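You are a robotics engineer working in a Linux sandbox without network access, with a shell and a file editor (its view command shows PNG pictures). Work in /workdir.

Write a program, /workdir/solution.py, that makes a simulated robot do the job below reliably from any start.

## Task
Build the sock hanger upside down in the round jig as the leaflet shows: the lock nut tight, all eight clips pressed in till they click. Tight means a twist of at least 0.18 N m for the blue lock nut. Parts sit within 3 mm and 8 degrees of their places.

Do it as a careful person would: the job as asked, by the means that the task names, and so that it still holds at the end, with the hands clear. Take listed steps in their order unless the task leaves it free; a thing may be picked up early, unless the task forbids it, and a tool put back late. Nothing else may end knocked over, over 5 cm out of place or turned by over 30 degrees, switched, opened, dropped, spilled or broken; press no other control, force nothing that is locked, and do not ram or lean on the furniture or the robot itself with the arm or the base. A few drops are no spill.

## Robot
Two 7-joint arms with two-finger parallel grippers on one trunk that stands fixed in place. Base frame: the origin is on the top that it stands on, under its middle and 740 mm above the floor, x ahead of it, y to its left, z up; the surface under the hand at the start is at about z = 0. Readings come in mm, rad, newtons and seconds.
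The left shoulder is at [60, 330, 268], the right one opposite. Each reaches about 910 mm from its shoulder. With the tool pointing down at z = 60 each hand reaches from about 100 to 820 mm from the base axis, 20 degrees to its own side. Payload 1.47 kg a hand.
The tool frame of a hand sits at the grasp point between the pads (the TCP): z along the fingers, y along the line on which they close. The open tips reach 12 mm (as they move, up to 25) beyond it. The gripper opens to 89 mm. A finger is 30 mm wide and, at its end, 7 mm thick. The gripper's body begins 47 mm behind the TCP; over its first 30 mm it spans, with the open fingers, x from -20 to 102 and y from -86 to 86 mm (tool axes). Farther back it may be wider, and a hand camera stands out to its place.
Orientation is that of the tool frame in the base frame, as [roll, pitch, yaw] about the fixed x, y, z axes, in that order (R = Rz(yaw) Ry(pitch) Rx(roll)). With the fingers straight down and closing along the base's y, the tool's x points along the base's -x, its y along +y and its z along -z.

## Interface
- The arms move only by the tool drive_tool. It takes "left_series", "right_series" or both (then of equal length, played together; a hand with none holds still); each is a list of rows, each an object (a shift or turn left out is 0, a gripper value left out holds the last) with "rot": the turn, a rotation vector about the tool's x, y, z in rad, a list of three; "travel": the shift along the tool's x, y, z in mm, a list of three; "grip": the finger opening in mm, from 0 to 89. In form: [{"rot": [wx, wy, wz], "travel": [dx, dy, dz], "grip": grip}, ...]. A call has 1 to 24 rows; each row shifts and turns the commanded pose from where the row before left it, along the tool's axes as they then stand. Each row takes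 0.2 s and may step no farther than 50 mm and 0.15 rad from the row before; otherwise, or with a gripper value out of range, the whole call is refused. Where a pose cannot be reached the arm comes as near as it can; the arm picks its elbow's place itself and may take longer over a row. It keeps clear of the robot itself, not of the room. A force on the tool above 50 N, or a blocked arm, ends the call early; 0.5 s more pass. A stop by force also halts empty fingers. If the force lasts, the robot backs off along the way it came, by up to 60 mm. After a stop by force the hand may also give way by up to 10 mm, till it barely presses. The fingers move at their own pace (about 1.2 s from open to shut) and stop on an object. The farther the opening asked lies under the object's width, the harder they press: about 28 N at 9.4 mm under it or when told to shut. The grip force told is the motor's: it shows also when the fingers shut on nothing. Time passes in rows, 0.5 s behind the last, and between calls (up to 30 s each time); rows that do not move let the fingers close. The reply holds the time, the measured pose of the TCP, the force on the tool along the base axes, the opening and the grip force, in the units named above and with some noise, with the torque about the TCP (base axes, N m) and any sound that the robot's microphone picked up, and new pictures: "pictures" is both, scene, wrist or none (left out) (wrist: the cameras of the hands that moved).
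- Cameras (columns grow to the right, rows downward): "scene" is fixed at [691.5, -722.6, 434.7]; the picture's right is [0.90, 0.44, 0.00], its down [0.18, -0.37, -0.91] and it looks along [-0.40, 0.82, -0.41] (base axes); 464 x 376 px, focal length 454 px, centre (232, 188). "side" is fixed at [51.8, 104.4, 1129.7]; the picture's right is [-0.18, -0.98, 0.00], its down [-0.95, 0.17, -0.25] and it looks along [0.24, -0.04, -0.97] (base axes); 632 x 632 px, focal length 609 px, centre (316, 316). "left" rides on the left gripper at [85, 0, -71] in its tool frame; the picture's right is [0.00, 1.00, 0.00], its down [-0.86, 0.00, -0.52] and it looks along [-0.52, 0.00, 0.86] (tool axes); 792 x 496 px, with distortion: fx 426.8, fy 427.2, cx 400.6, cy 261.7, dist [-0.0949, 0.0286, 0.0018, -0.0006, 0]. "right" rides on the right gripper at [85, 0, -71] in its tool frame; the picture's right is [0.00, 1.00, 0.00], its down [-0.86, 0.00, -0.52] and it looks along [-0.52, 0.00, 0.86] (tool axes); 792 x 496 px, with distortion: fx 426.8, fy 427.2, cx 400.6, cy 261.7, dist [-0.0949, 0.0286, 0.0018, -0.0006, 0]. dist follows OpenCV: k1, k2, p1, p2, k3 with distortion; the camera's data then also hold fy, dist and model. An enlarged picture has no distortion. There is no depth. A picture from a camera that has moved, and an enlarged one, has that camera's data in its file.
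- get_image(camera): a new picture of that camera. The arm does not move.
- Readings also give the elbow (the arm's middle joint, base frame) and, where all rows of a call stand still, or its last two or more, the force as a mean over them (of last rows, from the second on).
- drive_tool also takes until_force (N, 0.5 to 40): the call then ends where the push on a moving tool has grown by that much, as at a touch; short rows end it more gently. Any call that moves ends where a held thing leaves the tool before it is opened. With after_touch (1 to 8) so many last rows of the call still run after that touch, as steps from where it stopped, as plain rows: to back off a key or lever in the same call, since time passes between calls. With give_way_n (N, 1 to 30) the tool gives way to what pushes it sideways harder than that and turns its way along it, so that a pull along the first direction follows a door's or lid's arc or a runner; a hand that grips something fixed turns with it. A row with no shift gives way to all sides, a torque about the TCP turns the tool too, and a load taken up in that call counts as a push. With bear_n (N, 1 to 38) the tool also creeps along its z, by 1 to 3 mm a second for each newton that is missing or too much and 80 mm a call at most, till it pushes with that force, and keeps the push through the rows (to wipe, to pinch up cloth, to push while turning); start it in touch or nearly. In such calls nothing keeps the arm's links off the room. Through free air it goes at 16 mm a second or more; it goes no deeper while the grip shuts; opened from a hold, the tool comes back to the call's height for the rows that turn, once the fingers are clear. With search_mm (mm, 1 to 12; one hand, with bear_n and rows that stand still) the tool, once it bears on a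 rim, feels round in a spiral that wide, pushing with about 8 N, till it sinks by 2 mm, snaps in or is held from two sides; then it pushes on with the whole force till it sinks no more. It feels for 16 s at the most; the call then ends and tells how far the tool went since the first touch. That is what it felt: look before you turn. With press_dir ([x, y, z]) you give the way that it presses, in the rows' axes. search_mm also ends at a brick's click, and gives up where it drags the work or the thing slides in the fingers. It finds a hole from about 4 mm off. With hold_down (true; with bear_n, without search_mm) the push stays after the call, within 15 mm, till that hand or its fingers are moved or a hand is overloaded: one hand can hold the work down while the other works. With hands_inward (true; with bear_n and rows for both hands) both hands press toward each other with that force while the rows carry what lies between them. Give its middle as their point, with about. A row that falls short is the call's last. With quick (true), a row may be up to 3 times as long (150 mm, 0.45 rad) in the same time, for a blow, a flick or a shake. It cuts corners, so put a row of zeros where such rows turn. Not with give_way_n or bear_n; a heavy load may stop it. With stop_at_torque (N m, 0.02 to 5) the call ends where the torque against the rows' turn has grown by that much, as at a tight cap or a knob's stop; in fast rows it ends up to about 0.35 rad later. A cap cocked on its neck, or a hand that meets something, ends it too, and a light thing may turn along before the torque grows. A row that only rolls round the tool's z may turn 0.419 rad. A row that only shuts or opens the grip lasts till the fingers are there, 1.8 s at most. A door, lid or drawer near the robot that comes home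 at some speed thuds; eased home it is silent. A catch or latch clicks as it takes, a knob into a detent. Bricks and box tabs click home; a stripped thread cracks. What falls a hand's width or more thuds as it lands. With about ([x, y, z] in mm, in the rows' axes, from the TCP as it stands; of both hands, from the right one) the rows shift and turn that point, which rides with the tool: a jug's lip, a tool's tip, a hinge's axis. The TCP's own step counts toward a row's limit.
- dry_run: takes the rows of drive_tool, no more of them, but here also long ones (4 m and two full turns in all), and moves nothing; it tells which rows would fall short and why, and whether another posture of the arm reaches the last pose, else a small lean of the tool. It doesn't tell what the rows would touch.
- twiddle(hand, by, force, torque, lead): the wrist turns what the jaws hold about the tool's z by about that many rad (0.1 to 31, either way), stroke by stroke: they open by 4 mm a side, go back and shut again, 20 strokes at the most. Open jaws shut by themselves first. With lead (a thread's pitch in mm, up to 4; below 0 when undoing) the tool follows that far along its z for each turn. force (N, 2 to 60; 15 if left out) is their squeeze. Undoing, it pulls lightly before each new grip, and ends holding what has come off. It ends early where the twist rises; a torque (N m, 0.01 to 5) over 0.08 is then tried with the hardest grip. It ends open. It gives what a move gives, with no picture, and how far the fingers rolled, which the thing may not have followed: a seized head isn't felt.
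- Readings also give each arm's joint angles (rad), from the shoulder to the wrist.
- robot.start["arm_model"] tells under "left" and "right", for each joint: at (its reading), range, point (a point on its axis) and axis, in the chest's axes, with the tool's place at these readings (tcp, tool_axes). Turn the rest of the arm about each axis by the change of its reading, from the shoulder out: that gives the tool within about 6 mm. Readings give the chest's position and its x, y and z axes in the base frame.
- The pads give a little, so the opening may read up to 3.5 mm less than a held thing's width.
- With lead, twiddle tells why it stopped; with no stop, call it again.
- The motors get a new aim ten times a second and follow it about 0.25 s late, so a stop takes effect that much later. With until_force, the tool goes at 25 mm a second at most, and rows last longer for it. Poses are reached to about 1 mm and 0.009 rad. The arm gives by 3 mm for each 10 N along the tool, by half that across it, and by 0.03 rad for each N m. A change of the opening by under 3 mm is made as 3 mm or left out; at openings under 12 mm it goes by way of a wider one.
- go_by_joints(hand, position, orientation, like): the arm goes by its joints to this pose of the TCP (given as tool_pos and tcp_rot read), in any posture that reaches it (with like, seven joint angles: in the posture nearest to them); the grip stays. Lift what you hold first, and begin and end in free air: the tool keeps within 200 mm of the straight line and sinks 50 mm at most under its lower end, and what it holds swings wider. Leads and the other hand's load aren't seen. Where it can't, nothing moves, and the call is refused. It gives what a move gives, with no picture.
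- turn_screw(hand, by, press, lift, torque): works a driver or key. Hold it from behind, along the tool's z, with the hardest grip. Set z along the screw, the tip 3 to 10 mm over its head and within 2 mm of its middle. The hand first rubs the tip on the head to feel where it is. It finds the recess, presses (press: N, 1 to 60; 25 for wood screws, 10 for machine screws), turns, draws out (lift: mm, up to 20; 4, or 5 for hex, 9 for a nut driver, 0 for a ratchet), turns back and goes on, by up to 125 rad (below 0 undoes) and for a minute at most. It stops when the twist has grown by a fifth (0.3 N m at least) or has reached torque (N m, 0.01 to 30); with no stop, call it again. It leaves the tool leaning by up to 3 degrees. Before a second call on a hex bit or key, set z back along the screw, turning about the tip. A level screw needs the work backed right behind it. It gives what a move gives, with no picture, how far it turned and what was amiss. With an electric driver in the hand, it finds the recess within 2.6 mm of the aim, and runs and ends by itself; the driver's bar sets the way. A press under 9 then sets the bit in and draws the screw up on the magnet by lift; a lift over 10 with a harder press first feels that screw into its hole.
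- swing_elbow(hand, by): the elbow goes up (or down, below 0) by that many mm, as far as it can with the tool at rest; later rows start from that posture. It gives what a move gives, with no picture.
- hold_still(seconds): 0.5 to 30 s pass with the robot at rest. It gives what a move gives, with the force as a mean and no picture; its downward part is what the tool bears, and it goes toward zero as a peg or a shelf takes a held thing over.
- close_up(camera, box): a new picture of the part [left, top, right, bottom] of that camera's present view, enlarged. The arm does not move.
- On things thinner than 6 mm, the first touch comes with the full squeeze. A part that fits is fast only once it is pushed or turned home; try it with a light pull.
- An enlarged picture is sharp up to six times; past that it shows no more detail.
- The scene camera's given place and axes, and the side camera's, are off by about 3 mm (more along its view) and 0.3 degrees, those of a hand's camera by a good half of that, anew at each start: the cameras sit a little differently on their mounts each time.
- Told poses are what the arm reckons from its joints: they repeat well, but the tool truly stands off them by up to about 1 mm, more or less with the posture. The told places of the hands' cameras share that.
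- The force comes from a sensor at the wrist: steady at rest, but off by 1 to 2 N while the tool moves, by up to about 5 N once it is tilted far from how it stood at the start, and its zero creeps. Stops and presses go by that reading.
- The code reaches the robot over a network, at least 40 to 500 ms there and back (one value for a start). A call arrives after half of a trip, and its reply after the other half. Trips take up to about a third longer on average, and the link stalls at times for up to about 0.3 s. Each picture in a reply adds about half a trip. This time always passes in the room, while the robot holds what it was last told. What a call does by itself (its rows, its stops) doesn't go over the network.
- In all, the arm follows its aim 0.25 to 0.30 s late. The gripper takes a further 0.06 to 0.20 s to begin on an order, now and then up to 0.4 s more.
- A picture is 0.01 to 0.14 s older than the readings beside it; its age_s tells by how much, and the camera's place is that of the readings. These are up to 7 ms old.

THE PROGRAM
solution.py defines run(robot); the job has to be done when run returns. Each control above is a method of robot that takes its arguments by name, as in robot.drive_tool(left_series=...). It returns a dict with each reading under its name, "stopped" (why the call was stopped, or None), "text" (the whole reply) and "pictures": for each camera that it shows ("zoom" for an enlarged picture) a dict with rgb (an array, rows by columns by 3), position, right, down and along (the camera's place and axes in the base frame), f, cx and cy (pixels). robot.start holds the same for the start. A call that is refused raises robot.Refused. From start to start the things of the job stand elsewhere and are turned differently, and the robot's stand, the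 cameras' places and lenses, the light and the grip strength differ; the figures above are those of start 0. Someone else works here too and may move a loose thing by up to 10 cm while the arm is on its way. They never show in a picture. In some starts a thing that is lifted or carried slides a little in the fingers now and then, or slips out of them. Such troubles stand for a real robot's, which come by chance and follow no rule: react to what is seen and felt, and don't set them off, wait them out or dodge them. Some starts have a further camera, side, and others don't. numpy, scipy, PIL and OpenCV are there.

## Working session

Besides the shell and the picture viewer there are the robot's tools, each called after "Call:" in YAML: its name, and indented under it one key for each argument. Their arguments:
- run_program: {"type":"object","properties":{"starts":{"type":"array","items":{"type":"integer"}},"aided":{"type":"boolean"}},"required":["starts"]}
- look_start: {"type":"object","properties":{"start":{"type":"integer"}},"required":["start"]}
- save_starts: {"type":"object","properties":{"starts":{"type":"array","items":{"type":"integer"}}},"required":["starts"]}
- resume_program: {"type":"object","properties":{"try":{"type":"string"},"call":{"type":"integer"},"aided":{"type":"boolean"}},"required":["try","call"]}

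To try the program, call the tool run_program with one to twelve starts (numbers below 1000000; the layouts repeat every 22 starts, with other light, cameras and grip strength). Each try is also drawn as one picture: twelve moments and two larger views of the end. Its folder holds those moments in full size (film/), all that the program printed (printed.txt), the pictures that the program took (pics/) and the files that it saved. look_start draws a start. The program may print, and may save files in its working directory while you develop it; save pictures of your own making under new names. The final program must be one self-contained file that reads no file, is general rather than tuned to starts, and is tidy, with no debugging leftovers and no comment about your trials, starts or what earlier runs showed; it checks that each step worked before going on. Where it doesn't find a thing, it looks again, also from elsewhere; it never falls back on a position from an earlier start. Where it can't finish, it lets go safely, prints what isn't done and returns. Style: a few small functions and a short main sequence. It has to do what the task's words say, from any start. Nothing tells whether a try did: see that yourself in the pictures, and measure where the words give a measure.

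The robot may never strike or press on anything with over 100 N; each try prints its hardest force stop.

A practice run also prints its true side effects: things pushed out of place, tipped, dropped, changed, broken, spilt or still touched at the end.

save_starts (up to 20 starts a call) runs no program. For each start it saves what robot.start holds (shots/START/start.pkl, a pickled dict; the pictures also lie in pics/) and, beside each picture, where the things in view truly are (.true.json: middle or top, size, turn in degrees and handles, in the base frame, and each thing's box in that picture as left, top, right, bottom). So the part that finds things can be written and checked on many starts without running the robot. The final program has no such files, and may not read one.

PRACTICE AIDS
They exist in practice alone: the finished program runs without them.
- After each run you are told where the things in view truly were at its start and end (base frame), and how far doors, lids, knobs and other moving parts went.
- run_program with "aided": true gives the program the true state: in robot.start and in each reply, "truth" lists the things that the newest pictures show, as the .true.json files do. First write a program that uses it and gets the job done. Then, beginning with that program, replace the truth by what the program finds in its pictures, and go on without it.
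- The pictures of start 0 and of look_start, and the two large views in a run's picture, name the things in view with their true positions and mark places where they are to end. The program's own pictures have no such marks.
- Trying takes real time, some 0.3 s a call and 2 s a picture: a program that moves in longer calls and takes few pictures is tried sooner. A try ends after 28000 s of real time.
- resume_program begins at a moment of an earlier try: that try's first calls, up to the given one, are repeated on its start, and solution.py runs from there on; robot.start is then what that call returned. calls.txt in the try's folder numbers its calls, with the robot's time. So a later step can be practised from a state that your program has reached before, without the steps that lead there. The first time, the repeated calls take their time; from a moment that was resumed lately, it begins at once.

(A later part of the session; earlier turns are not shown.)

```bash
cd /workdir; cat dev/p4_hand.py dev/p5_kinds.py
```

```text
# ---------------------------------------------------------------- the hands

def rows_along(way):
    steps = [inv(a) @ b for a, b in zip(way, way[1:])]
    return [{"travel": step[:3, 3].tolist(), "rot": turn_of(step).tolist()} for step in steps]


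class Hand:
    """An arm with its gripper and camera; jig is the jig's pose as this arm measures it."""

    def __init__(self, robot, side):
        self.robot, self.side, self.state = robot, side, robot.start
        self.sign = 1 if side == "left" else -1
        self.shoulder = np.array(robot.start["arm_model"][side]["point"][0]) * (1, 1, 0)
        self.gains, self.camera_error = white_balance(robot.start["pictures"][side]), np.zeros(6)
        self.mount = inv(self.pose) @ View(robot.start["pictures"][side]).told
        self.aim, self.jig, self.load, self.heard = self.pose, None, None, ""

    def read(self, name):
        return np.array(self.state[f"{self.side}_{name}"], float)

    @property
    def pose(self):
        return pose_of(self.read("tool_pos"), Rotation.from_euler("xyz", self.read("tcp_rot")).as_rotvec())

    @property
    def width(self):
        return float(self.read("gripper_width"))

    def call(self, control, **arguments):
        self.state = getattr(self.robot, control)(**arguments)
        self.heard += "".join(line for line in self.state["text"].splitlines() if line.startswith("heard"))
        if self.load and (self.width < self.load.grasp.width / 3 or "left the tool" in (self.state["stopped"] or "")):
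            kind, self.load = self.load.kind, None
            raise Dropped(f"the {kind.name} slipped out of the fingers")
        return self.state

    def drive(self, rows, **options):
        for first in range(0, len(rows), 24):
            reply = self.call("drive_tool", **{self.side + "_series": rows[first:first + 24]}, **options)
            if reply["stopped"]:
                break
        return reply

    def bear(self, force, **options):
        """Pushes straight down with a force."""
        return self.drive([{}] * 6, bear_n=force, press_dir=(-self.pose[2, :3]).tolist(), **options)

    def ease(self):
        """Takes the push off, so that the tool doesn't spring when the fingers open."""
        for _ in range(2):
            self.bear(1, give_way_n=1)

    def grip(self, opening):
        self.drive([{"grip": float(opening)}])

    def wrist(self, pose):
        """From the foot of the arm to its wrist, at a tool pose."""
        return apply(pose, (0, 0, -WRIST_LENGTH)) - self.shoulder

    def twist(self, pose):
        """How far the last joint is from the middle of its range, at a tool pose."""
        return wrap(heading_of(pose) - bearing(self.wrist(pose)))

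    def way(self, start, goal, step, curved=False):
        """Poses on a straight line, or on a curve round the shoulder with the wrist turning through its middle."""
        here, there = start[:3, 3] - self.shoulder, goal[:3, 3] - self.shoulder
        roll, bend = wrap(heading_of(goal) - heading_of(start)), 0
        if curved:
            joint, bend = self.sign * self.read("joint angles")[6], wrap(bearing(there) - bearing(here))
            swing = wrap(bearing(self.wrist(goal)) - bearing(self.wrist(start)))
            roll = self.twist(goal) - joint - wrap(self.twist(start) - joint) + swing
        lean = turn_of(inv(level((0, 0, 0), roll) @ start) @ goal)
        there = apply(level((0, 0, 0), -bend), there)
        length = norm(there - here) + abs(bend) * max(norm(here[:2]), norm(there[:2]))
        way = []
        for t in np.linspace(0, 1, int(np.ceil(max(length / step, (abs(roll) + norm(lean)) / 0.145, 1))) + 1):
            way.append(level((0, 0, 0), roll * t) @ start @ pose_of(turn=lean * t))
            way[-1][:3, 3] = self.shoulder + apply(level((0, 0, 0), bend * t), here + (there - here) * t)
        return way

    def move(self, goal, step=30, curved=False, **options):
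        """Moves to a goal, taking out half of what the last move missed by; tells why it was stopped, if it was."""
        start, miss = self.pose, inv(self.aim) @ self.pose
        if norm(miss[:3, 3]) < 1.5 and norm(turn_of(miss)) < 0.015:
            start = self.aim @ pose_of(miss[:3, 3] / 2, turn_of(miss) / 2)
        stopped = self.drive(rows_along(self.way(start, goal, step, curved)), **options)["stopped"]
        self.aim = self.pose if stopped else goal
        return stopped

    def height_over(self, clear, goal):
        """The height of the TCP at which gripper and load stay above clear on the way to a goal."""
        outline = gripper_corners(self.width)
        if self.load:
            outline = np.vstack([outline, apply(self.load.held, self.load.kind.shape.vertices)])
        return clear - min((outline @ pose[2, :3]).min() for pose in self.way(self.pose, goal, 100, curved=True))

    def travel(self, goal, clear):
        """Rises till all is above the height clear, swings over and comes down at the goal."""
        height = self.height_over(clear, goal)
        legs = [(raised(self.pose, height - self.pose[2, 3]), 30, False)] * int(self.pose[2, 3] < height - 3)
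        legs.append((raised(goal, max(height - goal[2, 3], 0)), 40, True))
        legs += [(goal, 25, False)] * int(goal[2, 3] < height)
        for leg in legs:
            stopped = self.move(*leg)
            if stopped:
                raise Trouble(f"the {self.side} hand was stopped: {stopped}")

    def reaches(self, goal, clear):
        """Asks the robot whether it could travel to a goal."""
        height = self.height_over(clear, goal)
        above = raised(goal, max(height - goal[2, 3], 0))
        lifted = raised(self.pose, max(height - self.pose[2, 3], 0))
        swing = self.way(lifted, above, 40, curved=True)
        way = [self.pose] + swing[:-1][::len(swing) // 16 + 1] + [above, goal]
        return "every row is in reach" in self.robot.dry_run(**{self.side + "_series": rows_along(way)})["text"]

    def look(self):
        picture = self.drive([{}], pictures="wrist")["pictures"][self.side]
        view = View(picture, self.camera_error, self.gains)
        view.covers = [(finger_shape(self.width), self.pose)]
        return view

    def viewpoint(self, point, distance, heading):
        """The upright tool pose whose camera looks at a point from a distance."""
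        tool = tool_down((0, 0, 0), heading)
        camera = tool @ self.mount
        return shifted(tool, point - camera[:3, 3] - distance * camera[:3, 2])

    def park(self):
        self.travel(tool_down((330, 450 * self.sign, 280), 0), 255)

    def straighten(self, limit):
        """Puts the elbow back over the arm's own plane if it has swung off by more than a limit; tells whether it had."""
        if abs(self.read("joint angles")[2]) < limit:
            return False
        self.park()
        like = [-self.sign * bearing(self.wrist(self.pose)), -0.65, 0, 2.4, 0, 1.35, self.sign * self.twist(self.pose)]
        self.call("go_by_joints", hand=self.side, position=self.read("tool_pos").tolist(),
                  orientation=self.read("tcp_rot").tolist(), like=[float(angle) for angle in like])
        return True


# ---------------------------------------------------------------- the parts and how to take them

@dataclass(eq=False)
class Grasp:
    """A way to take a part; tool is the tool's pose in the part's frame."""
    tool: np.ndarray
    width: float
    opening: float
    cost: float


@dataclass(eq=False)
class Kind:
    """A kind of part and the side of the hand that fits it.

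    It waits at the height rest in its holder, if it has one, and looks like waiting there. It goes in from entry
    above its seat, and is in once it stands less than proud above it. tumbled lists (stance, grasps) for the
    other ways in which it can lie.
    """
    name: str
    count: int
    side: str
    colour: str
    shape: Shape
    entry: float
    proud: float
    grasps: list
    tumbled: list
    rest: float = 0.0
    holder: Shape = None
    waiting: Shape = None

    def __post_init__(self):
        self.waiting = self.waiting or self.shape
        self.stances = [np.eye(4)] + [stance for stance, _ in self.tumbled]


@dataclass(eq=False)
class Part:
    """A part and its pose; a stray one has been in the hand and doesn't lie where it first waited."""
    kind: Kind
    pose: np.ndarray
    stray: bool = False

    @property
    def middle(self):
        return apply(self.pose, self.kind.shape.middle)

    @property
    def upright(self):
        return tilt_of(self.pose) < 0.7

    @property
    def grasps(self):
        ways = [(np.eye(4), self.kind.grasps)] + self.kind.tumbled
        return [grasp for stance, grasps in ways if tilt_of(self.pose @ inv(stance)) < 0.9 for grasp in grasps]


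@dataclass(eq=False)
class Load:
    """A part in the fingers; held is its pose in the tool frame."""
    kind: Kind
    grasp: Grasp
    held: np.ndarray


def grasp_of(point, heading, width, play, lean=0.0, cost=0.0, stance=np.eye(4)):
    """The grasp over a point whose lowest finger corner stays at the height of that point."""
    rise = 15 * abs(np.sin(lean))
    tool = backed(raised(tool_down(point, heading, lean), rise), tip_reach(width))
    return Grasp(inv(stance) @ tool, width, width + 2 * play, cost + rise / 2)


def tumbled(shape, angles, contact, width, floor, headings=BOTH_WAYS, leans=(0, 16, -16, -28, 40, 50, 57)):
    """A stance, given by Euler angles in degrees, and its grasps with a finger corner under the contact point."""
    stance = pose_of(turn=Rotation.from_euler("zyx", angles, degrees=True).as_rotvec())
    stance[2, 3] = -apply(stance, shape.vertices)[:, 2].min()
    point, grasps = apply(stance, contact) * (1, 1, 0), []
    for heading, lean, extra in product(headings, np.radians(leans), (0, 2.5)):
        ahead = 15 * np.cos(lean) * np.clip(lean / 0.5, -1, 1) * unit(heading)
        grasps.append(grasp_of(point + ahead + (0, 0, floor + extra), heading, width, 5, lean, cost=extra, stance=stance))
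    return stance, grasps


def arm_kind(colour):
    shape, end, places = ARMS[colour], arm_length(colour), (53, 42, 62) if colour == "teal" else (27, 21, 35)
    grasps = [grasp_of((x, 0, 1.3), heading, 8, 5, lean, cost=0.3 * (x != places[0]) + 0.5 * (heading == 0))
              for x, heading, lean in product(places, BOTH_WAYS, np.radians([0, 8, -8, 16, -16, 24, -24, -31, 32, 40, 48, 55]))]
    ways = [tumbled(shape, (0, 0, roll), (end, 0, 7.5), width, floor, leans=(0, 16, -16, -28, 30, 45))
            for roll, width, floor in ((90, 15, 11), (-90, 15, 11), (180, 17.6, 9))]
    return Kind(colour + " arm", 4, "left", colour, shape, 7, 2.5, grasps, ways)


ARM_KINDS = {colour: arm_kind(colour) for colour in ARMS}
HOOKS = Kind("hook", 1, "right", "pale", HOOK, 53, 8,
             [grasp_of((0, 0, 14.5), heading, 10.8, 9) for heading in BOTH_WAYS],
             [tumbled(HOOK, (yaw, 79, 0), (0, 0, 26), 10.8, 7) for yaw in (90, -90)], JIG_TOP, STAND_BLOCK, STAND)
HUBS = Kind("hub", 1, "right", "pale", HUB, 34, 4,
            [grasp_of((0, 0, 1.3), heading, 58.8, 7, lean) for heading in TWELFTHS for lean in np.radians([0, 12, 24])],
            [tumbled(HUB, (0, 180, 0), (0, 0, 5), 58.8, 2, TWELFTHS), tumbled(HUB, (0, 90, 0), (0, 0, 5), 58.8, 20)])
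NUTS = Kind("lock nut", 1, "left", "blue", NUT, 17, 12.5,
            [grasp_of((0, 0, 6), heading, 29, 8, lean) for heading in TWELFTHS for lean in np.radians([0, 12, 24])],
            [tumbled(NUT, (0, 180, 0), (0, 0, 2), 54.6, 8, TWELFTHS), tumbled(NUT, (0, 127, 0), (0, 0, 2), 54.6, 12, TWELFTHS)])
CLIPS = Kind("clip", 8, "right", "yellow", CLIP, 10, 7,
             [grasp_of((0, 0, 13), heading, 11.8 + abs(np.sin(heading)), 6, lean, cost=0.5 * abs(np.sin(heading)))
              for heading in QUARTERS for lean in np.radians([0, 8, -8, 16, -16, 24, -24, 30])],
             [tumbled(CLIP, (yaw, 90, 0), (0, 0, 25), 11.8, 1.8) for yaw in (0, 90, 180, 270)], TRAY_TOP, TRAY_CELL)
```

```bash
cd /workdir; cat dev/p6_bench.py
```

```text
# ---------------------------------------------------------------- finding the jig

def find_jig(hand):
    """The jig's rough pose, from the first picture that shows it well."""
    for y in (None, 0, 200, -100):
        if y is not None:
            hand.travel(tool_down((450, y * hand.sign, 330), 0), 300)
        pose, score = spot_jig(hand.look())
        if score > 0.7:
            return pose
    raise Trouble("the jig was not found")


def calibrate(hand, jig, clear):
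    """Looks at the jig from all sides, and fits its pose together with the camera's mounting error."""
    views, azimuth = [], bearing(jig[:3, 3] - hand.shoulder)
    for twist, aside, distance in ((-2.1, -60, 200), (-1.0, 60, 260), (0, -60, 260), (1.0, 60, 190), (2.1, 0, 220)):
        point = apply(jig, (0, 0, JIG_TOP)) + aside * unit(azimuth + twist + np.pi / 2)
        hand.travel(hand.viewpoint(point, distance, azimuth + twist), clear)
        views.append(hand.look())
    guesses = [[fit([view], JIG, jig @ level((0, 0, 0), yaw), reach=8) for view in views] for yaw in (0, np.pi / 2)]
    fits = max(guesses, key=lambda fits: sum(score for _, score in fits))
    if min(score for _, score in fits) < 0.6:
        raise Trouble("the jig could not be measured")
    matches = [match(view, JIG, pose, (), 1.5) for view, (pose, _) in zip(views, fits)]

    def jig_at(values):
        return level(fits[0][0][:3, 3] * (1, 1, 0) + values[:3], yaw_of(fits[0][0]) + values[3])

    def errors(values):
        mounting = pose_of(values[4:7], values[7:])
        gaps = [misfit(view, jig_at(values), m, view.told @ mounting) for view, m in zip(views, matches)]
        return np.r_[softened(np.concatenate(gaps), 0.3), values[2], values[4:7] / 5, values[7:] * 60]
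    values = least_squares(errors, np.zeros(10), x_scale=[1, 1, 1, 0.01, 1, 1, 1, 0.01, 0.01, 0.01]).x
    hand.jig, hand.camera_error = jig_at(values), values[4:]


# ---------------------------------------------------------------- what is where

def of_kind(parts, kind):
    return [part for part in parts if part.kind is kind]


class Bench:
    """What is known of the room: loose parts in the base frame, built ones in the jig's frame."""

    def __init__(self, robot):
        self.hands = {side: Hand(robot, side) for side in ("left", "right")}
        self.fixtures = [(COLUMN, level(place)) for place in [(15, 0, 0)] + [h.shoulder for h in self.hands.values()]]
        self.loose, self.built, self.hand, self.jig = [], [], None, None
        self.vacant, self.failed, self.lost_at, self.refusal = [], [], None, robot.Refused

    @property
    def clear(self):
        """A height above everything on the table."""
        tops = [apply(part.pose, part.kind.shape.vertices)[:, 2].max() for part in self.loose + self.built]
        return max(tops + [98]) + 15

    def use(self, side):
        """Hands the work over to one hand and takes the other out of its way."""
        hand, first = self.hands[side], self.jig is None
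        if hand is not self.hand:
            self.hands["left" if side == "right" else "right"].park()
            self.hand = hand
        hand.straighten(1.1)
        if first:
            self.jig = find_jig(hand)
        if hand.jig is None:
            calibrate(hand, self.jig, self.clear)
        if first:
            self.go(hand.viewpoint(self.jig[:3, 3] + (230, 0, 60), 430, -2.9 * hand.sign))
            leaflet = spot_leaflet(hand.look(), self.jig)
            self.fixtures += [] if leaflet is None else [(LEAFLET, leaflet)]
        return hand

    def go(self, goal):
        self.hand.travel(goal, self.clear)

    def things(self, without=None):
        """Everything that is known to stand in the room, as (shape, pose), the jig first."""
        return ([(JIG, self.hand.jig)] + self.fixtures
                + [(part.kind.holder, part.pose) for part in self.loose if part.kind.holder and not part.stray]
                + [(part.kind.shape, part.pose) for part in self.loose if part is not without]
                + [(part.kind.shape, self.hand.jig @ part.pose) for part in self.built if part is not without])

    def cloud(self, without=None):
        return np.vstack([apply(pose, shape.cloud) for shape, pose in self.things(without)])

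    def missing(self, kind):
        return kind.count - len(of_kind(self.built + self.loose, kind))

    def lose(self, part, point):
        """Notes that a loose part has to be sought anew, near a point."""
        self.loose.remove(part)
        self.lost_at = point

    def survey(self, kinds):
        """Looks over the hand's side of the table, from several places if need be, for waiting parts of these kinds."""
        hand, scores = self.hand, {}
        centre, kept = hand.jig[:3, 3], [part for part in self.loose if part.kind not in kinds or part.stray]

        def on_table(point):
            return 40 < point[0] < 720 and abs(point[1]) < 760 and norm((point - centre)[:2]) > 110

        for x, y, heading in ((490, 260, 0), (300, 420, 1.3), (330, 130, -1.2), (520, 120, 0.3), (420, 480, 0.4)):
            hand.travel(tool_down((x, centre[1] + y * hand.sign, 320), heading * hand.sign), 230)
            view = hand.look()
            view.covers += [(JIG, hand.jig)] + [thing for thing in self.fixtures if thing[0] is COLUMN]
            for kind in kinds:
                scores.update((Part(kind, pose), score) for pose, score in spot(view, kind.waiting, kind.colour, kind.rest, on_table))
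            self.loose = list(kept)
            for part in sorted(scores, key=scores.get, reverse=True):
                twin = any(norm(part.middle - other.middle) < 16 for other in of_kind(self.loose + self.vacant, part.kind))
                if not twin and self.missing(part.kind) > 0:
                    self.loose.append(part)
            if not any(self.missing(kind) for kind in kinds):
                break

    def views_round(self, point, distance=260):
        """Pictures of a point from up to four sides."""
        hand, cloud, views = self.hand, self.cloud(), []
        azimuth = bearing(point - hand.shoulder)
        easier = unit(azimuth) * np.sign(450 - norm(point - hand.shoulder))
        hand.grip(89)
        for twist in sorted((-2.1, -0.7, 0.7, 2.1), reverse=bool(hand.twist(hand.pose) > 0)):
            poses = (hand.viewpoint(point + more * easier, distance + more * 0.7, azimuth + twist) for more in (0, 45, 90, 135, 180))
            pose = next((pose for pose in poses if strain(hand, pose, 89, cloud) < 5 and hand.reaches(pose, self.clear)), None)
            if pose is not None:
                self.go(pose)
                views.append(hand.look())
        return views

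    def search(self, kind, point):
        """Looks round a point for a part that may lie in any way; tells whether it found one."""
        views = self.views_round(np.array([*point[:2], 45]))
        pose, score = spot_fallen(views, kind.shape, kind.colour, kind.stances, point, self.things()) if views[1:] else (None, 0)
        if score > 0.45:
            self.loose.append(Part(kind, pose, stray=True))
        return score > 0.45

    def find(self, kind):
        """Makes sure that a loose part of a kind is known, and first of all one that has just left the hand."""
        lost_at, self.lost_at = self.lost_at, None
        if lost_at is not None and self.missing(kind) and self.search(kind, lost_at):
            return
        if not of_kind(self.loose, kind):
            self.use(kind.side)
            self.survey([kind])
        centre = self.hand.pose[:3, 3] if lost_at is None else lost_at
        places = [self.jig[:3, 3], *lattice((150, 340, 530), range(-570, 571, 190), [0]).reshape(-1, 3)]
        for point in sorted(places, key=lambda point: norm(point - centre)):
            if of_kind(self.loose, kind) and not (lost_at is not None and self.missing(kind) and norm((point - centre)[:2]) < 260):
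                return
            self.use(kind.side if point[1] * self.hands[kind.side].sign > -200 else "left" if point[1] > 0 else "right")
            self.search(kind, point)
        if not of_kind(self.loose, kind):
            raise Trouble(f"no {kind.name} was found")

    def inspect(self, part, view):
        """Measures a waiting part from close by; False if it isn't where it was."""
        kind, middle = part.kind, level(part.middle)
        covers = [thing for thing in self.things(part) if thing[0] is not kind.holder]
        turns = {CLIPS: np.arange(-3, 5) * np.pi / 8, HOOKS: [0]}.get(kind, BOTH_WAYS)
        fits = [fit([view], kind.waiting, middle @ level((0, 0, 0), turn) @ inv(middle) @ part.pose, covers=covers) for turn in turns]
        pose, score = max(fits, key=lambda f: f[1] - 0.02 * abs(wrap(yaw_of(f[0]) - yaw_of(part.pose))))
        if score > 0.5:
            part.pose = level((*pose[:2, 3], kind.rest), yaw_of(pose))
        return score > 0.5

    def measure(self, views, parts, load=()):
        """Updates the poses of some built parts from pictures; tells the jig's pose in them and the parts' scores."""
        jig, score = fit(views, JIG, self.hand.jig, (1, 1, 0.3, 0.0005, 0.0005, 0.01), self.things()[1:] + list(load), reach=2)
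        jig, scores = jig if score > 0.6 else self.hand.jig, []
        for part in parts:
            shape = HOOK_HEAD if part.kind is HOOKS else part.kind.shape
            pose, score = fit(views, shape, jig @ part.pose, (3, 3, 0.02, 0.001, 0.001, 0.1), self.things(part)[1:] + list(load), reach=3)
            if score > 0.45:
                part.pose = inv(jig) @ pose
            scores.append(score)
        return jig, scores


# ---------------------------------------------------------------- planning

def strain(hand, tool, opening, cloud):
    """How awkward a tool pose is: infinite where it is out of reach or the gripper would touch something."""
    twist, wrist = abs(hand.twist(tool)), hand.wrist(tool)
    unfolded = min(np.hypot(norm(wrist[:2]) - 76, wrist[2] - 268) - 141, norm(wrist[:2]) - 170)
    if twist > 2.75 or unfolded < 0 or lean_of(tool) > 1.16 or apply(tool, gripper_corners(opening))[:, 2].min() < 0.7:
        return np.inf
    boxes, points = gripper_boxes(opening), apply(inv(tool), cloud)
    points = points[(abs(points - (0, 0, -135)) < (115, 105, 175)).all(1)][:, None]
    gap = np.maximum(boxes[:, 0] - points, points - boxes[:, 1]).max(2).min(initial=12)
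    return np.inf if gap < 0.9 else 4 / gap + 4 * max(twist - 2.2, 0) + 10 * max(lean_of(tool) - 0.6, 0) + max(3 - unfolded / 6, 0)


def set_downs(kind, grasp, held):
    """(cost, tool pose over the origin) for letting a part go on the table; best where it settles nearest to upright."""
    options, corners = [], gripper_corners(grasp.width + 5)
    for axis, angle in product(np.eye(3)[:2], np.radians(range(-64, 65, 4))):
        tool = tool_down((0, 0, 0), 0) @ pose_of(turn=axis * angle)
        part_low, tool_low = apply(tool @ held, kind.shape.vertices)[:, 2].min(), apply(tool, corners)[:, 2].min() - 0.8
        fall = max(part_low - tool_low, 0)
        topple, settled = min((tilt_of(tool @ held @ inv(stance)), tilt_of(stance)) for stance in kind.stances)
        if fall < (35 if axis[1] else 9):
            options.append((20 * settled * (not kind.holder) + 12 * topple + 0.2 * fall + abs(angle), raised(tool, fall - part_low)))
    return sorted(options, key=lambda option: option[0])


def plan(bench, part, seats=()):
    """The easiest grasp that takes a part, with the easiest of the seats that it can then go to: (grasp, seat) or None."""
    hand, cloud, plans = bench.hand, bench.cloud(part), []
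    for grasp in sorted(part.grasps, key=lambda grasp: grasp.cost):
        tool = part.pose @ grasp.tool
        cost = grasp.cost + strain(hand, tool, grasp.opening, cloud) + 6 * sum(alike(tool, failed) for failed in bench.failed)
        if cost == np.inf or any(strain(hand, raised(backed(tool, 50), up), grasp.width + 30, cloud) == np.inf for up in (0, 30)):
            continue
        if len(seats):
            ends = [(strain(hand, hand.jig @ seat @ grasp.tool, grasp.width + 6, cloud), seat) for seat in seats]
        else:
            ends = [(4 * more, None) for more, _ in set_downs(part.kind, grasp, inv(grasp.tool))[:1]]
        ends = sorted((end for end in ends if end[0] < np.inf), key=lambda end: end[0])
        if ends:
            plans.append((cost + ends[0][0], grasp, [seat for _, seat in ends[:3]]))
    for _, grasp, ends in sorted(plans, key=lambda plan: plan[0])[:30]:
        for seat in ends if hand.reaches(part.pose @ grasp.tool, bench.clear) else ():
            if seat is None or hand.reaches(hand.jig @ seat @ grasp.tool, bench.clear):
                return grasp, seat
    return None


# ---------------------------------------------------------------- taking and putting

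FIRM, SLID = (3, 0.5, 0.05, 0.002, 0.002, 0.05), (3, 0.5, 3, 0.01, 0.1, 0.05)
RAKE_GAP = 22


def approach(bench, part, seats, choice):
    """Brings the open fingers before a part, and plans again as long as a close look shows it elsewhere."""
    hand = bench.hand
    for _ in range(3):
        planned = part.pose @ choice[0].tool
        hand.grip(max(choice[0].opening, 45))
        bench.go(backed(planned, 50))
        if not part.stray and not bench.inspect(part, hand.look()):
            bench.vacant.append(part)
            bench.survey([kind for kind in ORDER if kind.side == hand.side and of_kind(bench.loose, kind)])
            raise Trouble(f"the {part.kind.name} was not where it had been")
        if alike(planned, part.pose @ choice[0].tool):
            return choice
        choice = plan(bench, part, seats)
        if choice is None:
            break
    raise Trouble(f"the {part.kind.name} could not be approached")


def take(bench, part, seats, choice):
    """Picks up a part as planned; tells the seat that it can go to."""
    hand, (grasp, seat) = bench.hand, approach(bench, part, seats, choice)
    goal = part.pose @ grasp.tool
    hand.grip(grasp.opening)
    hand.move(backed(goal, 28), step=10)
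    arrived = not hand.move(goal, step=4, until_force=4) and norm((hand.pose - goal)[:3, 3]) < 2.5
    bench.loose.remove(part)
    if arrived:
        hand.grip(0)
    if not arrived or abs(hand.width - grasp.width + 1.2) > 3:
        bench.failed.append(goal)
        hand.grip(grasp.opening)
        hand.move(backed(goal, 50), step=10)
        bench.loose += [] if part.stray else [part]
        bench.lost_at = part.middle if part.stray else None
        raise Trouble(f"the fingers did not get the {part.kind.name}")
    bench.fixtures += [(part.kind.holder, part.pose)] if part.kind.holder and not part.stray else []
    hand.load = Load(part.kind, grasp, inv(grasp.tool))
    lift(hand, part)
    return seat


def lift(hand, part):
    """Lifts a part out of what it stands in, or draws it out from under the jig's rim."""
    corners = apply(part.pose, part.kind.shape.vertices) - hand.jig[:3, 3]
    under = JIG_RADIUS + 8 - norm(corners[:, :2], axis=1).min()
    if under < 0 or corners[:, 2].max() > 44:
        hand.move(raised(hand.pose, max(18, part.kind.entry + 9)), step=6)
    else:
        hand.move(raised(hand.pose, 18 if lean_of(hand.pose) < 0.6 else 4), step=6)
        hand.move(shifted(hand.pose, 1.2 * under * unit(bearing(part.middle - hand.jig[:3, 3]))), step=8)


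def lay_down(bench):
    """Lays the held part down in the open, on the side of the hand that fits it."""
    hand, load, cloud = bench.hand, bench.hand.load, bench.cloud()
    spots = lattice(range(200, 601, 40), range(-560, 561, 40), [0]).reshape(-1, 3)
    room = KDTree(cloud[:, :2]).query(spots[:, :2])[0]
    home = hand.jig[:3, 3] + (0, 300 * bench.hands[load.kind.side].sign, 0)
    order = np.argsort(norm(spots - home, axis=1) + norm(spots - hand.shoulder, axis=1).clip(600) - 6 * room.clip(max=load.kind.shape.radius + 60))
    for (_, tool), spot, twist in product(set_downs(load.kind, load.grasp, load.held), spots[order[:5]], (0, 0.8, -0.8, 1.6, -1.6, 2.4, -2.4)):
        middle = apply(tool @ load.held, load.kind.shape.middle) * (1, 1, 0)
        goal = level(spot, bearing(spot - hand.shoulder) + twist) @ shifted(tool, -middle)
        if strain(hand, goal, load.grasp.width + 5, cloud) < 7 and hand.reaches(goal, bench.clear):
            bench.go(raised(goal, 20))
            hand.move(goal, step=3, until_force=3)
            bench.lost_at = spot
            return let_go(hand)
    raise Trouble(f"there is no room to lay the {load.kind.name} down")


def let_go(hand):
    """Opens the fingers and draws them back."""
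    grasp, hand.load = hand.load.grasp, None
    hand.grip(grasp.width + 6)
    if abs(hand.pose[2, 1]) > 0.5:
        hand.move(shifted(hand.pose, -25 * hand.pose[:3, 2] * (1, 1, -0.1)), step=4)
    hand.move(backed(hand.pose, 45), step=10)
    hand.grip(max(45, grasp.opening))


def rakes(bench, part):
    """(cost, tool pose, shift) for drawing a part into the open, with the finger tips behind it."""
    hand, cloud, options = bench.hand, bench.cloud(part), []
    body, others = apply(part.pose, part.kind.shape.cloud), KDTree(cloud)
    for heading, length in product(np.radians(range(0, 360, 12)), (60, 90, 120, 150)):
        way, lane = unit(heading), np.linspace(0, length, 7)
        radius = norm(part.middle + length * way - hand.shoulder)
        if radius < 200 or min(others.query(body + far * way)[0].min() for far in lane[1:]) < 5:
            continue
        along, across = apply(level((0, 0, 0), -heading), body - part.middle).T[:2]
        behind = -along[abs(across) < 20].min()
        for lean in np.radians((0, -16, -26, -34)):
            tool = grasp_of(part.middle * (1, 1, 0) - (behind + 23) * way + (0, 0, 2), heading, RAKE_GAP, 0, lean).tool
            poses = [backed(tool, 50)] + [shifted(tool, far * way) for far in lane[::2]]
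            cost = max(strain(hand, pose, RAKE_GAP, cloud) for pose in poses) + behind / 2 + max(240 - radius, 0) / 8 + length / 60
            options += [(cost, tool, (length + 7) * way)] if cost < np.inf else []
    return sorted(options, key=lambda option: option[0])


def rake(bench, part):
    """Draws a part along the table to where it can be taken; tells whether there was a way."""
    hand = bench.hand
    for _, tool, shift in rakes(bench, part)[:20]:
        if hand.reaches(tool, bench.clear):
            hand.grip(RAKE_GAP)
            bench.go(backed(tool, 50))
            if not hand.move(tool, step=4, until_force=4):
                hand.move(shifted(tool, shift), step=5, until_force=6)
                hand.move(shifted(hand.pose, -8 * shift / norm(shift)), step=4)
            hand.move(backed(hand.pose, 50), step=10)
            bench.lose(part, part.middle + shift / 2)
            return True
    return False


def restage(bench, part):
    """Brings a part that can't go straight to a seat to lie better: raked, or laid down anew by either hand."""
    if part.upright and part.middle[2] < 14 and rake(bench, part):
        return
    for side in sorted(bench.hands, key=lambda side: side != part.kind.side):
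        bench.use(side)
        choice = plan(bench, part)
        if choice:
            take(bench, part, (), choice)
            return lay_down(bench)
    bench.lose(part, part.middle)
    raise Trouble(f"the {part.kind.name} lies where it can't be taken")


def fetch(bench, kind, seats):
    """Picks up a part of a kind, strays and awkward ones first; tells which of the seats it can go to."""
    for _ in range(8):
        bench.find(kind)
        hand = bench.use(kind.side)
        parts = sorted(of_kind(bench.loose, kind), key=lambda part: (not part.stray, norm(part.middle - hand.shoulder)))
        for part in parts[:1] if parts[0].stray else parts:
            choice = plan(bench, part, seats) if part.upright or kind.holder else None
            if choice:
                return take(bench, part, seats, choice)
        if not hand.straighten(0.25):
            restage(bench, parts[0])
    raise Trouble(f"the {kind.name} could not be laid ready")


def measure_load(hand, view):
    """Updates the held part's pose in the tool from a picture, in case it has slid."""
    load, axes = hand.load, level((0, 0, 0), heading_of(hand.pose))
    believed, tips = hand.pose @ load.held, hand.pose @ pose_of((0, 0, 18))
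    flips = [level((0, 0, 0), yaw) for yaw in BOTH_WAYS[:1 + (load.kind is HOOKS)]]
    trials = [(believed, FIRM, 0.2), (believed, SLID, 0)]
    trials += [(raised(tips @ pose_of(turn=(0, pitch, 0)) @ inv(tips) @ believed, -sink), SLID, -0.15)
               for pitch, sink in ((0, 6), (0.17, 2), (-0.17, 2))]
    best, most = believed, 0.45
    for (guess, slack, bonus), flip in product(trials, flips):
        if most < 1 + bonus:
            pose, score = fit([view], load.kind.shape, guess @ flip, slack, reach=4, axes=axes)
            best, most = (pose @ flip, score + bonus) if score + bonus > most else (best, most)
    load.held = inv(hand.pose) @ best


def line_up(bench, seat_of, guides):
    """Measures the held part and its seat from just over it, and sets it before the entry; tells the seat."""
    hand, load, view = bench.hand, bench.hand.load, bench.hand.look()
    measure_load(hand, view)
    jig, _ = bench.measure([view], guides, [(load.kind.shape, hand.pose @ load.held)])
    seat = jig @ seat_of()
    for height in (7, 4.5, 2):
        hand.move(raised(seat, load.kind.entry + height) @ inv(load.held), step=5)
    return seat


def insert(bench, seat_of, guides=()):
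    """Carries the held part over and lowers it into its seat; where it lands on an edge, looks again and feels round.

    seat_of gives the seat in the jig's frame; it may depend on the built parts named as guides.
    """
    hand, load = bench.hand, bench.hand.load
    hover = raised(hand.jig @ seat_of(), load.kind.entry + 12)
    bench.go(hover @ inv(load.held))
    for attempt in range(3):
        seat = line_up(bench, seat_of, guides)
        hand.move(raised(seat, -5) @ inv(load.held), step=2.5, until_force=4)
        if attempt and (hand.pose @ load.held - seat)[2, 3] > load.kind.proud:
            hand.bear(8, search_mm=5)
            hand.ease()
        log("height", (hand.pose @ load.held - seat)[2, 3])
        if (hand.pose @ load.held - seat)[2, 3] < load.kind.proud:
            return
        hand.move(raised(hand.pose, 6), step=3)
        hand.move(hover @ inv(load.held), step=6)
    raise Trouble(f"the {load.kind.name} does not go in")


def release(bench, seat, fast=False):
    """Lets go of the held part on its seat and checks that it sits there, unless it is known to be fast."""
    hand, part = bench.hand, Part(bench.hand.load.kind, seat)
    let_go(hand)
    bench.built.append(part)
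    score, = bench.measure([hand.look()], [part])[1]
    if not fast and not (score > 0.45 and sits(part, seat, 4)):
        part.pose = seat
        score, = bench.measure(bench.views_round(apply(hand.jig, part.middle), 200), [part])[1]
        if not (score > 0.4 and sits(part, seat, 4)):
            bench.lost_at = apply(hand.jig, bench.built.pop().middle)
            raise Trouble(f"the {part.kind.name} does not sit right")
    bench.vacant, bench.failed = [], []


def sits(part, seat, within):
    turn = wrap(yaw_of(part.pose) - yaw_of(seat), 2 * np.pi / part.kind.shape.folds)
    return norm(part.middle - apply(seat, part.kind.shape.middle)) < within and abs(turn) < np.radians(7)
```

```bash
cd /workdir; cat dev/p7_job.py; cat dev/dbg.py; cat dev/ev.sh
```

```text
# ---------------------------------------------------------------- the job

HUB_SEAT, NUT_SEAT, NUT_FLANGE = 62.0, 80.0, 84.0
PITCH, STROKE, TWIST = 1.5, 2.0, 0.26


def fit_hook(bench, kind):
    seat = fetch(bench, kind, [level((0, 0, JIG_TOP), yaw) for yaw in BOTH_WAYS])
    insert(bench, lambda: seat)
    release(bench, seat)


def fit_hub(bench, kind):
    """Sets the hub on the hook's square, and slides both to the middle of the slot."""
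    hook, = of_kind(bench.built, HOOKS)
    seat = fetch(bench, kind, [level((0, 0, HUB_SEAT), yaw) for yaw in QUARTERS])
    insert(bench, lambda: level((*hook.pose[:2, 3], HUB_SEAT), yaw_of(seat) + wrap(yaw_of(hook.pose), np.pi / 2) / 2), [hook])
    hand = bench.hand
    hand.move(raised(hand.jig @ seat, 0.5) @ inv(hand.load.held), step=1)
    hook.pose[:2, 3] = 0
    release(bench, seat)


def arm_seat(spoke, hub=np.eye(4)):
    """An arm's seat, from its pin on the hub through its fork on the jig."""
    outward = spoke * np.pi / 4
    pin = hub[:3, 3] + PIN_CIRCLE * unit(outward + wrap(yaw_of(hub), np.pi / 2))
    fork = (PIN_CIRCLE + arm_length(spoke_colour(spoke)) - 19) * unit(outward)
    return level((*pin[:2], REST_TOP), bearing(fork - pin))


def spoke_of(pose):
    return round(bearing(pose[:3, 3]) / (np.pi / 4)) % 8


def fit_arm(bench, kind):
    hub, = of_kind(bench.built, HUBS)
    free = {spoke for spoke in range(8) if spoke_colour(spoke) == kind.colour} - {spoke_of(arm.pose) for arm in of_kind(bench.built, kind)}
    spoke = spoke_of(fetch(bench, kind, [arm_seat(spoke, hub.pose) for spoke in free]))
    insert(bench, lambda: arm_seat(spoke, hub.pose), [hub])
    release(bench, arm_seat(spoke, hub.pose))


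def over_nut(hand, tips):
    """The tool pose over the jig's middle, its tips at a height, whose fingers centre the nut along the slot."""
    poses = [hand.jig @ tool_down((0, 0, tips + tip_reach(29)), heading) for heading in (np.pi / 2, -np.pi / 2)]
    return min(poses, key=lambda pose: abs(hand.twist(pose)))


def tips_of(hand):
    return (hand.pose - hand.jig)[2, 3] - tip_reach(hand.width)


def tighten(hand, tips):
    """Runs the nut down, centring it at each stroke, till it takes the twist; tells whether it is tight and down."""
    for stroke in range(30):
        hand.move(over_nut(hand, max(tips - stroke * STROKE * PITCH / (2 * np.pi), NUT_FLANGE + 2)), step=4, until_force=8)
        hand.grip(0)
        if "rose to the torque" in hand.call("twiddle", hand=hand.side, by=STROKE, lead=PITCH, torque=TWIST)["text"]:
            hand.move(over_nut(hand, tips_of(hand)), step=3)
            hand.move(over_nut(hand, NUT_FLANGE - 5), step=1, until_force=3)
            flange = tips_of(hand)
            log("flange", flange, stroke)
            hand.move(raised(hand.pose, 3), step=3)
            return flange < NUT_FLANGE + 1.6
    return False


def fit_nut(bench, kind):
    hub, = of_kind(bench.built, HUBS)
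    seat = fetch(bench, kind, [level((0, 0, NUT_SEAT), yaw) for yaw in TWELFTHS])
    insert(bench, lambda: level((*hub.pose[:2, 3], NUT_SEAT), yaw_of(seat)))
    hand = bench.hand
    load, tips = hand.load, (hand.pose @ hand.load.held - hand.jig)[2, 3] + 6
    hand.load = None
    hand.grip(48)
    if lean_of(hand.pose) > 0.03:
        hand.move(backed(hand.pose, 25), step=8)
        bench.go(over_nut(hand, tips + 18))
    if not tighten(hand, tips):
        hand.call("twiddle", hand=hand.side, by=-31, lead=-PITCH)
        hand.grip(48)
        bench.lost_at = hand.jig[:3, 3]
        raise Trouble("the lock nut did not run down")
    hand.load = load
    release(bench, seat, fast=True)


def socket_of(arm):
    return arm.pose @ pose_of((arm_length(arm.kind.colour), 0, 15))


def press(hand):
    """Presses the held clip, ever harder, till it clicks; tells whether it did."""
    for force in (12, 18, 24, 30, 34, 38):
        if "snap" not in hand.heard:
            hand.bear(force, give_way_n=1.5)
    hand.ease()
    return "snap" in hand.heard


def fit_clip(bench, kind):
    """Fits a clip in a free socket. One that has fallen over is first stood in a socket, to be taken from above."""
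    taken = {spoke_of(clip.pose) for clip in of_kind(bench.built, kind)}
    arms = {spoke_of(arm.pose): arm for arm in bench.built if arm.kind in ARM_KINDS.values() and spoke_of(arm.pose) not in taken}
    bench.find(kind)
    lying = not all(clip.upright for clip in of_kind(bench.loose, kind))
    seat = fetch(bench, kind, [socket_of(arm) @ level((0, 0, 0), yaw) for arm in arms.values() for yaw in (TWELFTHS if lying else BOTH_WAYS)])
    hand, arm = bench.hand, arms[spoke_of(seat)]
    hand.heard = ""
    insert(bench, lambda: level(socket_of(arm)[:3, 3], yaw_of(seat)), [arm])
    seat = level(socket_of(arm)[:3, 3], yaw_of(seat))
    if not ("snap" in hand.heard if lying else press(hand)):
        bench.lost_at = apply(hand.jig, seat[:3, 3])
        let_go(hand)
        raise Trouble("the clip stands in its socket but has not clicked")
    release(bench, seat, fast=True)


STEPS = {HOOKS: fit_hook, HUBS: fit_hub, ARM_KINDS["teal"]: fit_arm, ARM_KINDS["orange"]: fit_arm, NUTS: fit_nut, CLIPS: fit_clip}
ORDER = list(STEPS)


def unfitted(bench, kind):
    return kind.count - len(of_kind(bench.built, kind))


def next_kind(bench):
    """The kind that the leaflet asks for next, or None. The arms make one step; the outer ones make room for the inner."""
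    kind = next((kind for kind in ORDER if unfitted(bench, kind)), None)
    arms = [part for part in bench.loose if part.kind in ARM_KINDS.values()]
    if kind in ARM_KINDS.values() and arms:
        return max(arms, key=lambda arm: norm(arm.middle - bench.hands[kind.side].shoulder)).kind
    return kind


def install(bench, kind):
    """Fits one more part of a kind, and recovers from what goes wrong on the way."""
    for _ in range(8):
        try:
            if bench.hand and bench.hand.load:
                lay_down(bench)
            hand = bench.use(kind.side)
            kinds = [other for other in ORDER if other.side == kind.side]
            if not any(part.kind in kinds for part in bench.loose + bench.built) and bench.lost_at is None:
                bench.survey(kinds)
            return STEPS[kind](bench, kind)
        except (Trouble, bench.refusal) as trouble:
            print(f"Trying again: {trouble}.")
            if isinstance(trouble, Dropped):
                bench.lost_at = bench.hand.pose[:3, 3]
    raise Trouble(f"the {kind.name} could not be fitted")


def place_of(part):
    """Where the leaflet wants the nut or a clip, turned as it is."""
    spoke = spoke_of(part.pose)
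    radius = PIN_CIRCLE + arm_length(spoke_colour(spoke)) if part.kind is CLIPS else 0
    return level(radius * unit(spoke * np.pi / 4) + (0, 0, part.pose[2, 3]), yaw_of(part.pose))


def offsets(bench):
    """How far the nut and the clips, which hold the arms' two ends, are seen from their places."""
    parts = of_kind(bench.built, NUTS) + of_kind(bench.built, CLIPS)
    for part in parts:
        part.pose = place_of(part)
    scores = bench.measure(bench.views_round(apply(bench.hand.jig, (0, 0, 85)), 280), parts)[1]
    log("FINAL", [(round(s, 2), *(p.pose - place_of(p))[:2, 3].round(1).tolist()) for p, s in zip(parts, scores)])
    return [norm((part.pose - place_of(part))[:2, 3]) if score > 0.45 else np.inf for part, score in zip(parts, scores)]


def finish(bench):
    """Looks the work over, and centres it by its nut if it has drifted; tells what is amiss."""
    hand, faults = bench.use("right"), []
    nut, *clips = offsets(bench)
    if 1.5 < nut < np.inf:
        hand.grip(48)
        bench.go(over_nut(hand, NUT_FLANGE + 25))
        faults += [] if tighten(hand, NUT_FLANGE) else ["the lock nut is not tight"]
        hand.move(backed(hand.pose, 45), step=10)
        nut, *clips = offsets(bench)
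    faults += ["the lock nut is out of place"] * int(nut > 3)
    return faults + ["a clip or its arm is out of place" for clip in clips if clip > 3]


def leave(bench):
    """Lets go of what is in hand and takes the hand away."""
    hand = bench.hand
    try:
        if hand.load:
            lay_down(bench)
    except (Trouble, bench.refusal):
        hand.load = None
        hand.grip(89)
    try:
        hand.park()
    except (Trouble, bench.refusal) as trouble:
        print(f"The hand could not be parked: {trouble}.")


def run(robot):
    bench = Bench(robot)
    try:
        while next_kind(bench):
            install(bench, next_kind(bench))
        faults = finish(bench)
    except (Trouble, robot.Refused) as trouble:
        faults = [str(trouble)] + [f"{unfitted(bench, kind)} x {kind.name} not fitted" for kind in ORDER if unfitted(bench, kind)]
    leave(bench)
    print("Not done: " + "; ".join(faults) + "." if faults else "The sock hanger is built.")


# ================================================================ development only
import pickle, sys, traceback, time, random
np.set_printoptions(precision=2, suppress=True, linewidth=200)
_print = print
def print(*a): (log if "Trying" in a[0] else _print)(*a)
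_log = open("log.txt", "w"); _n = [0, 0]; _drop = {}; _rng = random.Random(1)
def log(*a):
    _print(*[round(float(x), 2) if isinstance(x, (float, np.floating)) else x for x in a], file=_log, flush=True)
def six(p): return "[%.2f %.2f %.2f | %.2f %.2f %.2f]" % (*p[:3, 3], *np.degrees(turn_of(p)))
_names = {id(v): k for k, v in list(globals().items()) if isinstance(v, Shape)}; _names.update({id(v): k for k, v in ARMS.items()})
_call = Hand.call
def call(self, control, **a):
    try: _call(self, control, **a)
    except Trouble: _n[1] += 1; log("  DROP call", _n[1], self.state["time_s"], self.read("tool_pos"), self.state["text"].split("chest axes")[-1][52:].replace("\n", " ")); raise
    r = self.state; _n[1] += 1
    rows = a.get(self.side + "_series", []); extra = {k: v for k, v in a.items() if "series" not in k and k not in ("press_dir", "hand")}
    snd = [l for l in r["text"].split("\n") if not l.startswith(("left", "right", "chest", "time_s", "head")) and l.strip()]
    if r["stopped"] or snd or set(extra) - {"pictures"} or any(x.get("grip")==0 for x in rows):
        log("  .", self.side[0], r["time_s"], control[:5], len(rows), extra, self.read("tool_pos"), "F", self.read("ft_force"), "T", self.read("torque"), "w", self.width, "J3 %.1f" % self.read("joint angles")[2], " ".join(snd).replace("the force on the tool changed by as much as was asked; the commanded pose now lies on the row's line, as far along as the tool got","TOUCH")[:600])
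    return r
Hand.call = call
_look = Hand.look
def look(self):
    v = _look(self); _n[0] += 1; v.name = "v%03d" % _n[0]
    p = dict(v.lens); p.update(error=self.camera_error, gains=self.gains, tool=self.pose, width=self.width, jig=self.jig)
    p["rgb"] = cv2.imencode(".png", p["rgb"][:, :, ::-1])[1]; pickle.dump(p, open(v.name + ".pkl", "wb"))
    log("look", v.name, self.side, self.state["time_s"], self.read("tool_pos"), "hd %.0f" % np.degrees(heading_of(self.pose)), "J", self.read("joint angles").round(1))
    return v
Hand.look = look
_fit = fit
def fit(views, shape, guess, *a, **k):
    p, s = _fit(views, shape, guess, *a, **k); who = sys._getframe(1).f_code.co_name
    if who not in ("spot", "spot_jig", "calibrate", "spot_fallen"):
        cov = a[1] if len(a) > 1 else k.get("covers", ())
        m = match(views[0], shape, p, cov, .8); g = np.full(len(m[0]), 9.); g[m[3]] = abs(misfit(views[0], p, m))
        pickle.dump((_names.get(id(shape)), p, views[0].project(apply(p, m[0])), g, guess), open(views[0].name + ".fit", "ab"))
        log("   fit", who, _names.get(id(shape)), "%.2f n%d" % (s, len(g)), "d", six(inv(guess) @ p))
    return p, s
def traced(cls, name, after):
    f = getattr(cls, name) if cls else globals()[name]
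    def g(*a, **k):
        t = time.process_time(); r = f(*a, **k); traced.t = time.process_time() - t; after(r, *a, **k); return r
    setattr(cls, name, g) if cls else globals().__setitem__(name, g)
def _fallen(r, views, shape, colour, stances, centre, known):
    pickle.dump(([v.name for v in views], _names[id(shape)], centre, [(_names[id(s)], p) for s, p in known], r), open(views[0].name + ".search", "wb"))
    log("SEARCH", views[0].name, len(views), _names[id(shape)], centre, "score", r[1], "" if r[0] is None else "at %s tilt %.0f" % (apply(r[0], shape.middle), np.degrees(tilt_of(r[0]))), "cpu", traced.t)
traced(None, "spot_fallen", _fallen)
traced(None, "spot_leaflet", lambda r, v, j: log("leaflet", None if r is None else six(r), traced.t))
traced(None, "calibrate", lambda r, h, *a: log("calib", h.side, six(h.jig), h.camera_error[:3], h.camera_error[3:] * 1000))
traced(Bench, "survey", lambda r, b, k: log("survey", [(p.kind.name, *p.middle[:2].round().tolist(), round(np.degrees(yaw_of(p.pose)))) for p in b.loose if p.kind in k]))
traced(None, "release", lambda r, b, *a, **k: log("BUILT", b.built[-1].kind.name, six(b.built[-1].pose)))
traced(None, "plan", lambda r, b, p, s=(): log("plan", p.kind.name, p.middle.round(), len(s), r and "lean %.0f -> %s" % (np.degrees(lean_of(p.pose @ r[0].tool)), "table" if r[1] is None else "%.0f" % np.degrees(lean_of(r[1] @ r[0].tool))), "cpu", traced.t))
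traced(None, "line_up", lambda r, b, *a: log("   over", (b.hand.pose @ b.hand.load.held - r)[:3, 3], np.degrees(turn_of(inv(r) @ b.hand.pose @ b.hand.load.held))))
traced(None, "lay_down", lambda r, b: log("LAID", b.lost_at, "lean %.0f" % np.degrees(lean_of(b.hand.pose))))
traced(None, "rake", lambda r, b, p: log("RAKED", r, p.kind.name, p.middle.round(), "to", b.lost_at, "lean %.0f" % np.degrees(lean_of(b.hand.pose)), "cpu", traced.t))
def _reaches(r, h, g, *a):
    _n[1] += 1
    if not r: log("   reaches", r, g[:3, 3], "twist %.2f lean %.0f wrist %.0f" % (h.twist(g), np.degrees(lean_of(g)), norm(h.wrist(g)[:2])))
traced(Hand, "reaches", _reaches)
_init = Trouble.__init__
def init(self, *a): _init(self, *a); log("TROUBLE", *a)
Trouble.__init__ = init
_travel = Hand.travel
def travel(self, goal, clear):
    if self.load and sys._getframe(2).f_code.co_name == "insert":
        k = self.load.kind.colour if self.load.kind.colour != "pale" else self.load.kind.name; _drop[k] = _drop.get(k, 0) + 1
        if _drop[k] in DROPS.get(k, ()):
            h = self.height_over(clear, goal); self.move(raised(self.pose, max(h - self.pose[2, 3], 0)))
            w = self.way(self.pose, raised(goal, max(h - goal[2, 3], 0)), 20, True); t = _rng.uniform(0.1, 1.25)
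            if t > 1: _travel(self, goal, clear)
            else: self.move(w[int(t * (len(w) - 1))], 40, True)
            log("TEST DROP", k, t); load, self.load = self.load, None
            self.grip(self.width + 8); self.load = load; self.grip(0)
    return _travel(self, goal, clear)
Hand.travel = travel
_run = run
def run(robot):
    t = time.process_time(); _rng.seed(str(robot.start["left_tool_pos"]))
    try: _run(robot)
    except Exception: log(traceback.format_exc()); print("EXC", traceback.format_exc()[-250:])
    log("cpu", time.process_time() - t)
DROPS = {}
# ev.sh run : short event list
grep -E "TROUBLE|RAKED|SEARCH|LAID|TEST|DROP call|reaches|FINAL|flange|leaflet|Trace|Error|^cpu|go_by|search_mm|thud|crack" /workdir/runs/$1/log.txt | grep -v "TROUBLE.*slipped" | sed -e "s/[(']//g; s/), /; /g; s/, / /g" | cut -c1-${2:-330}
```

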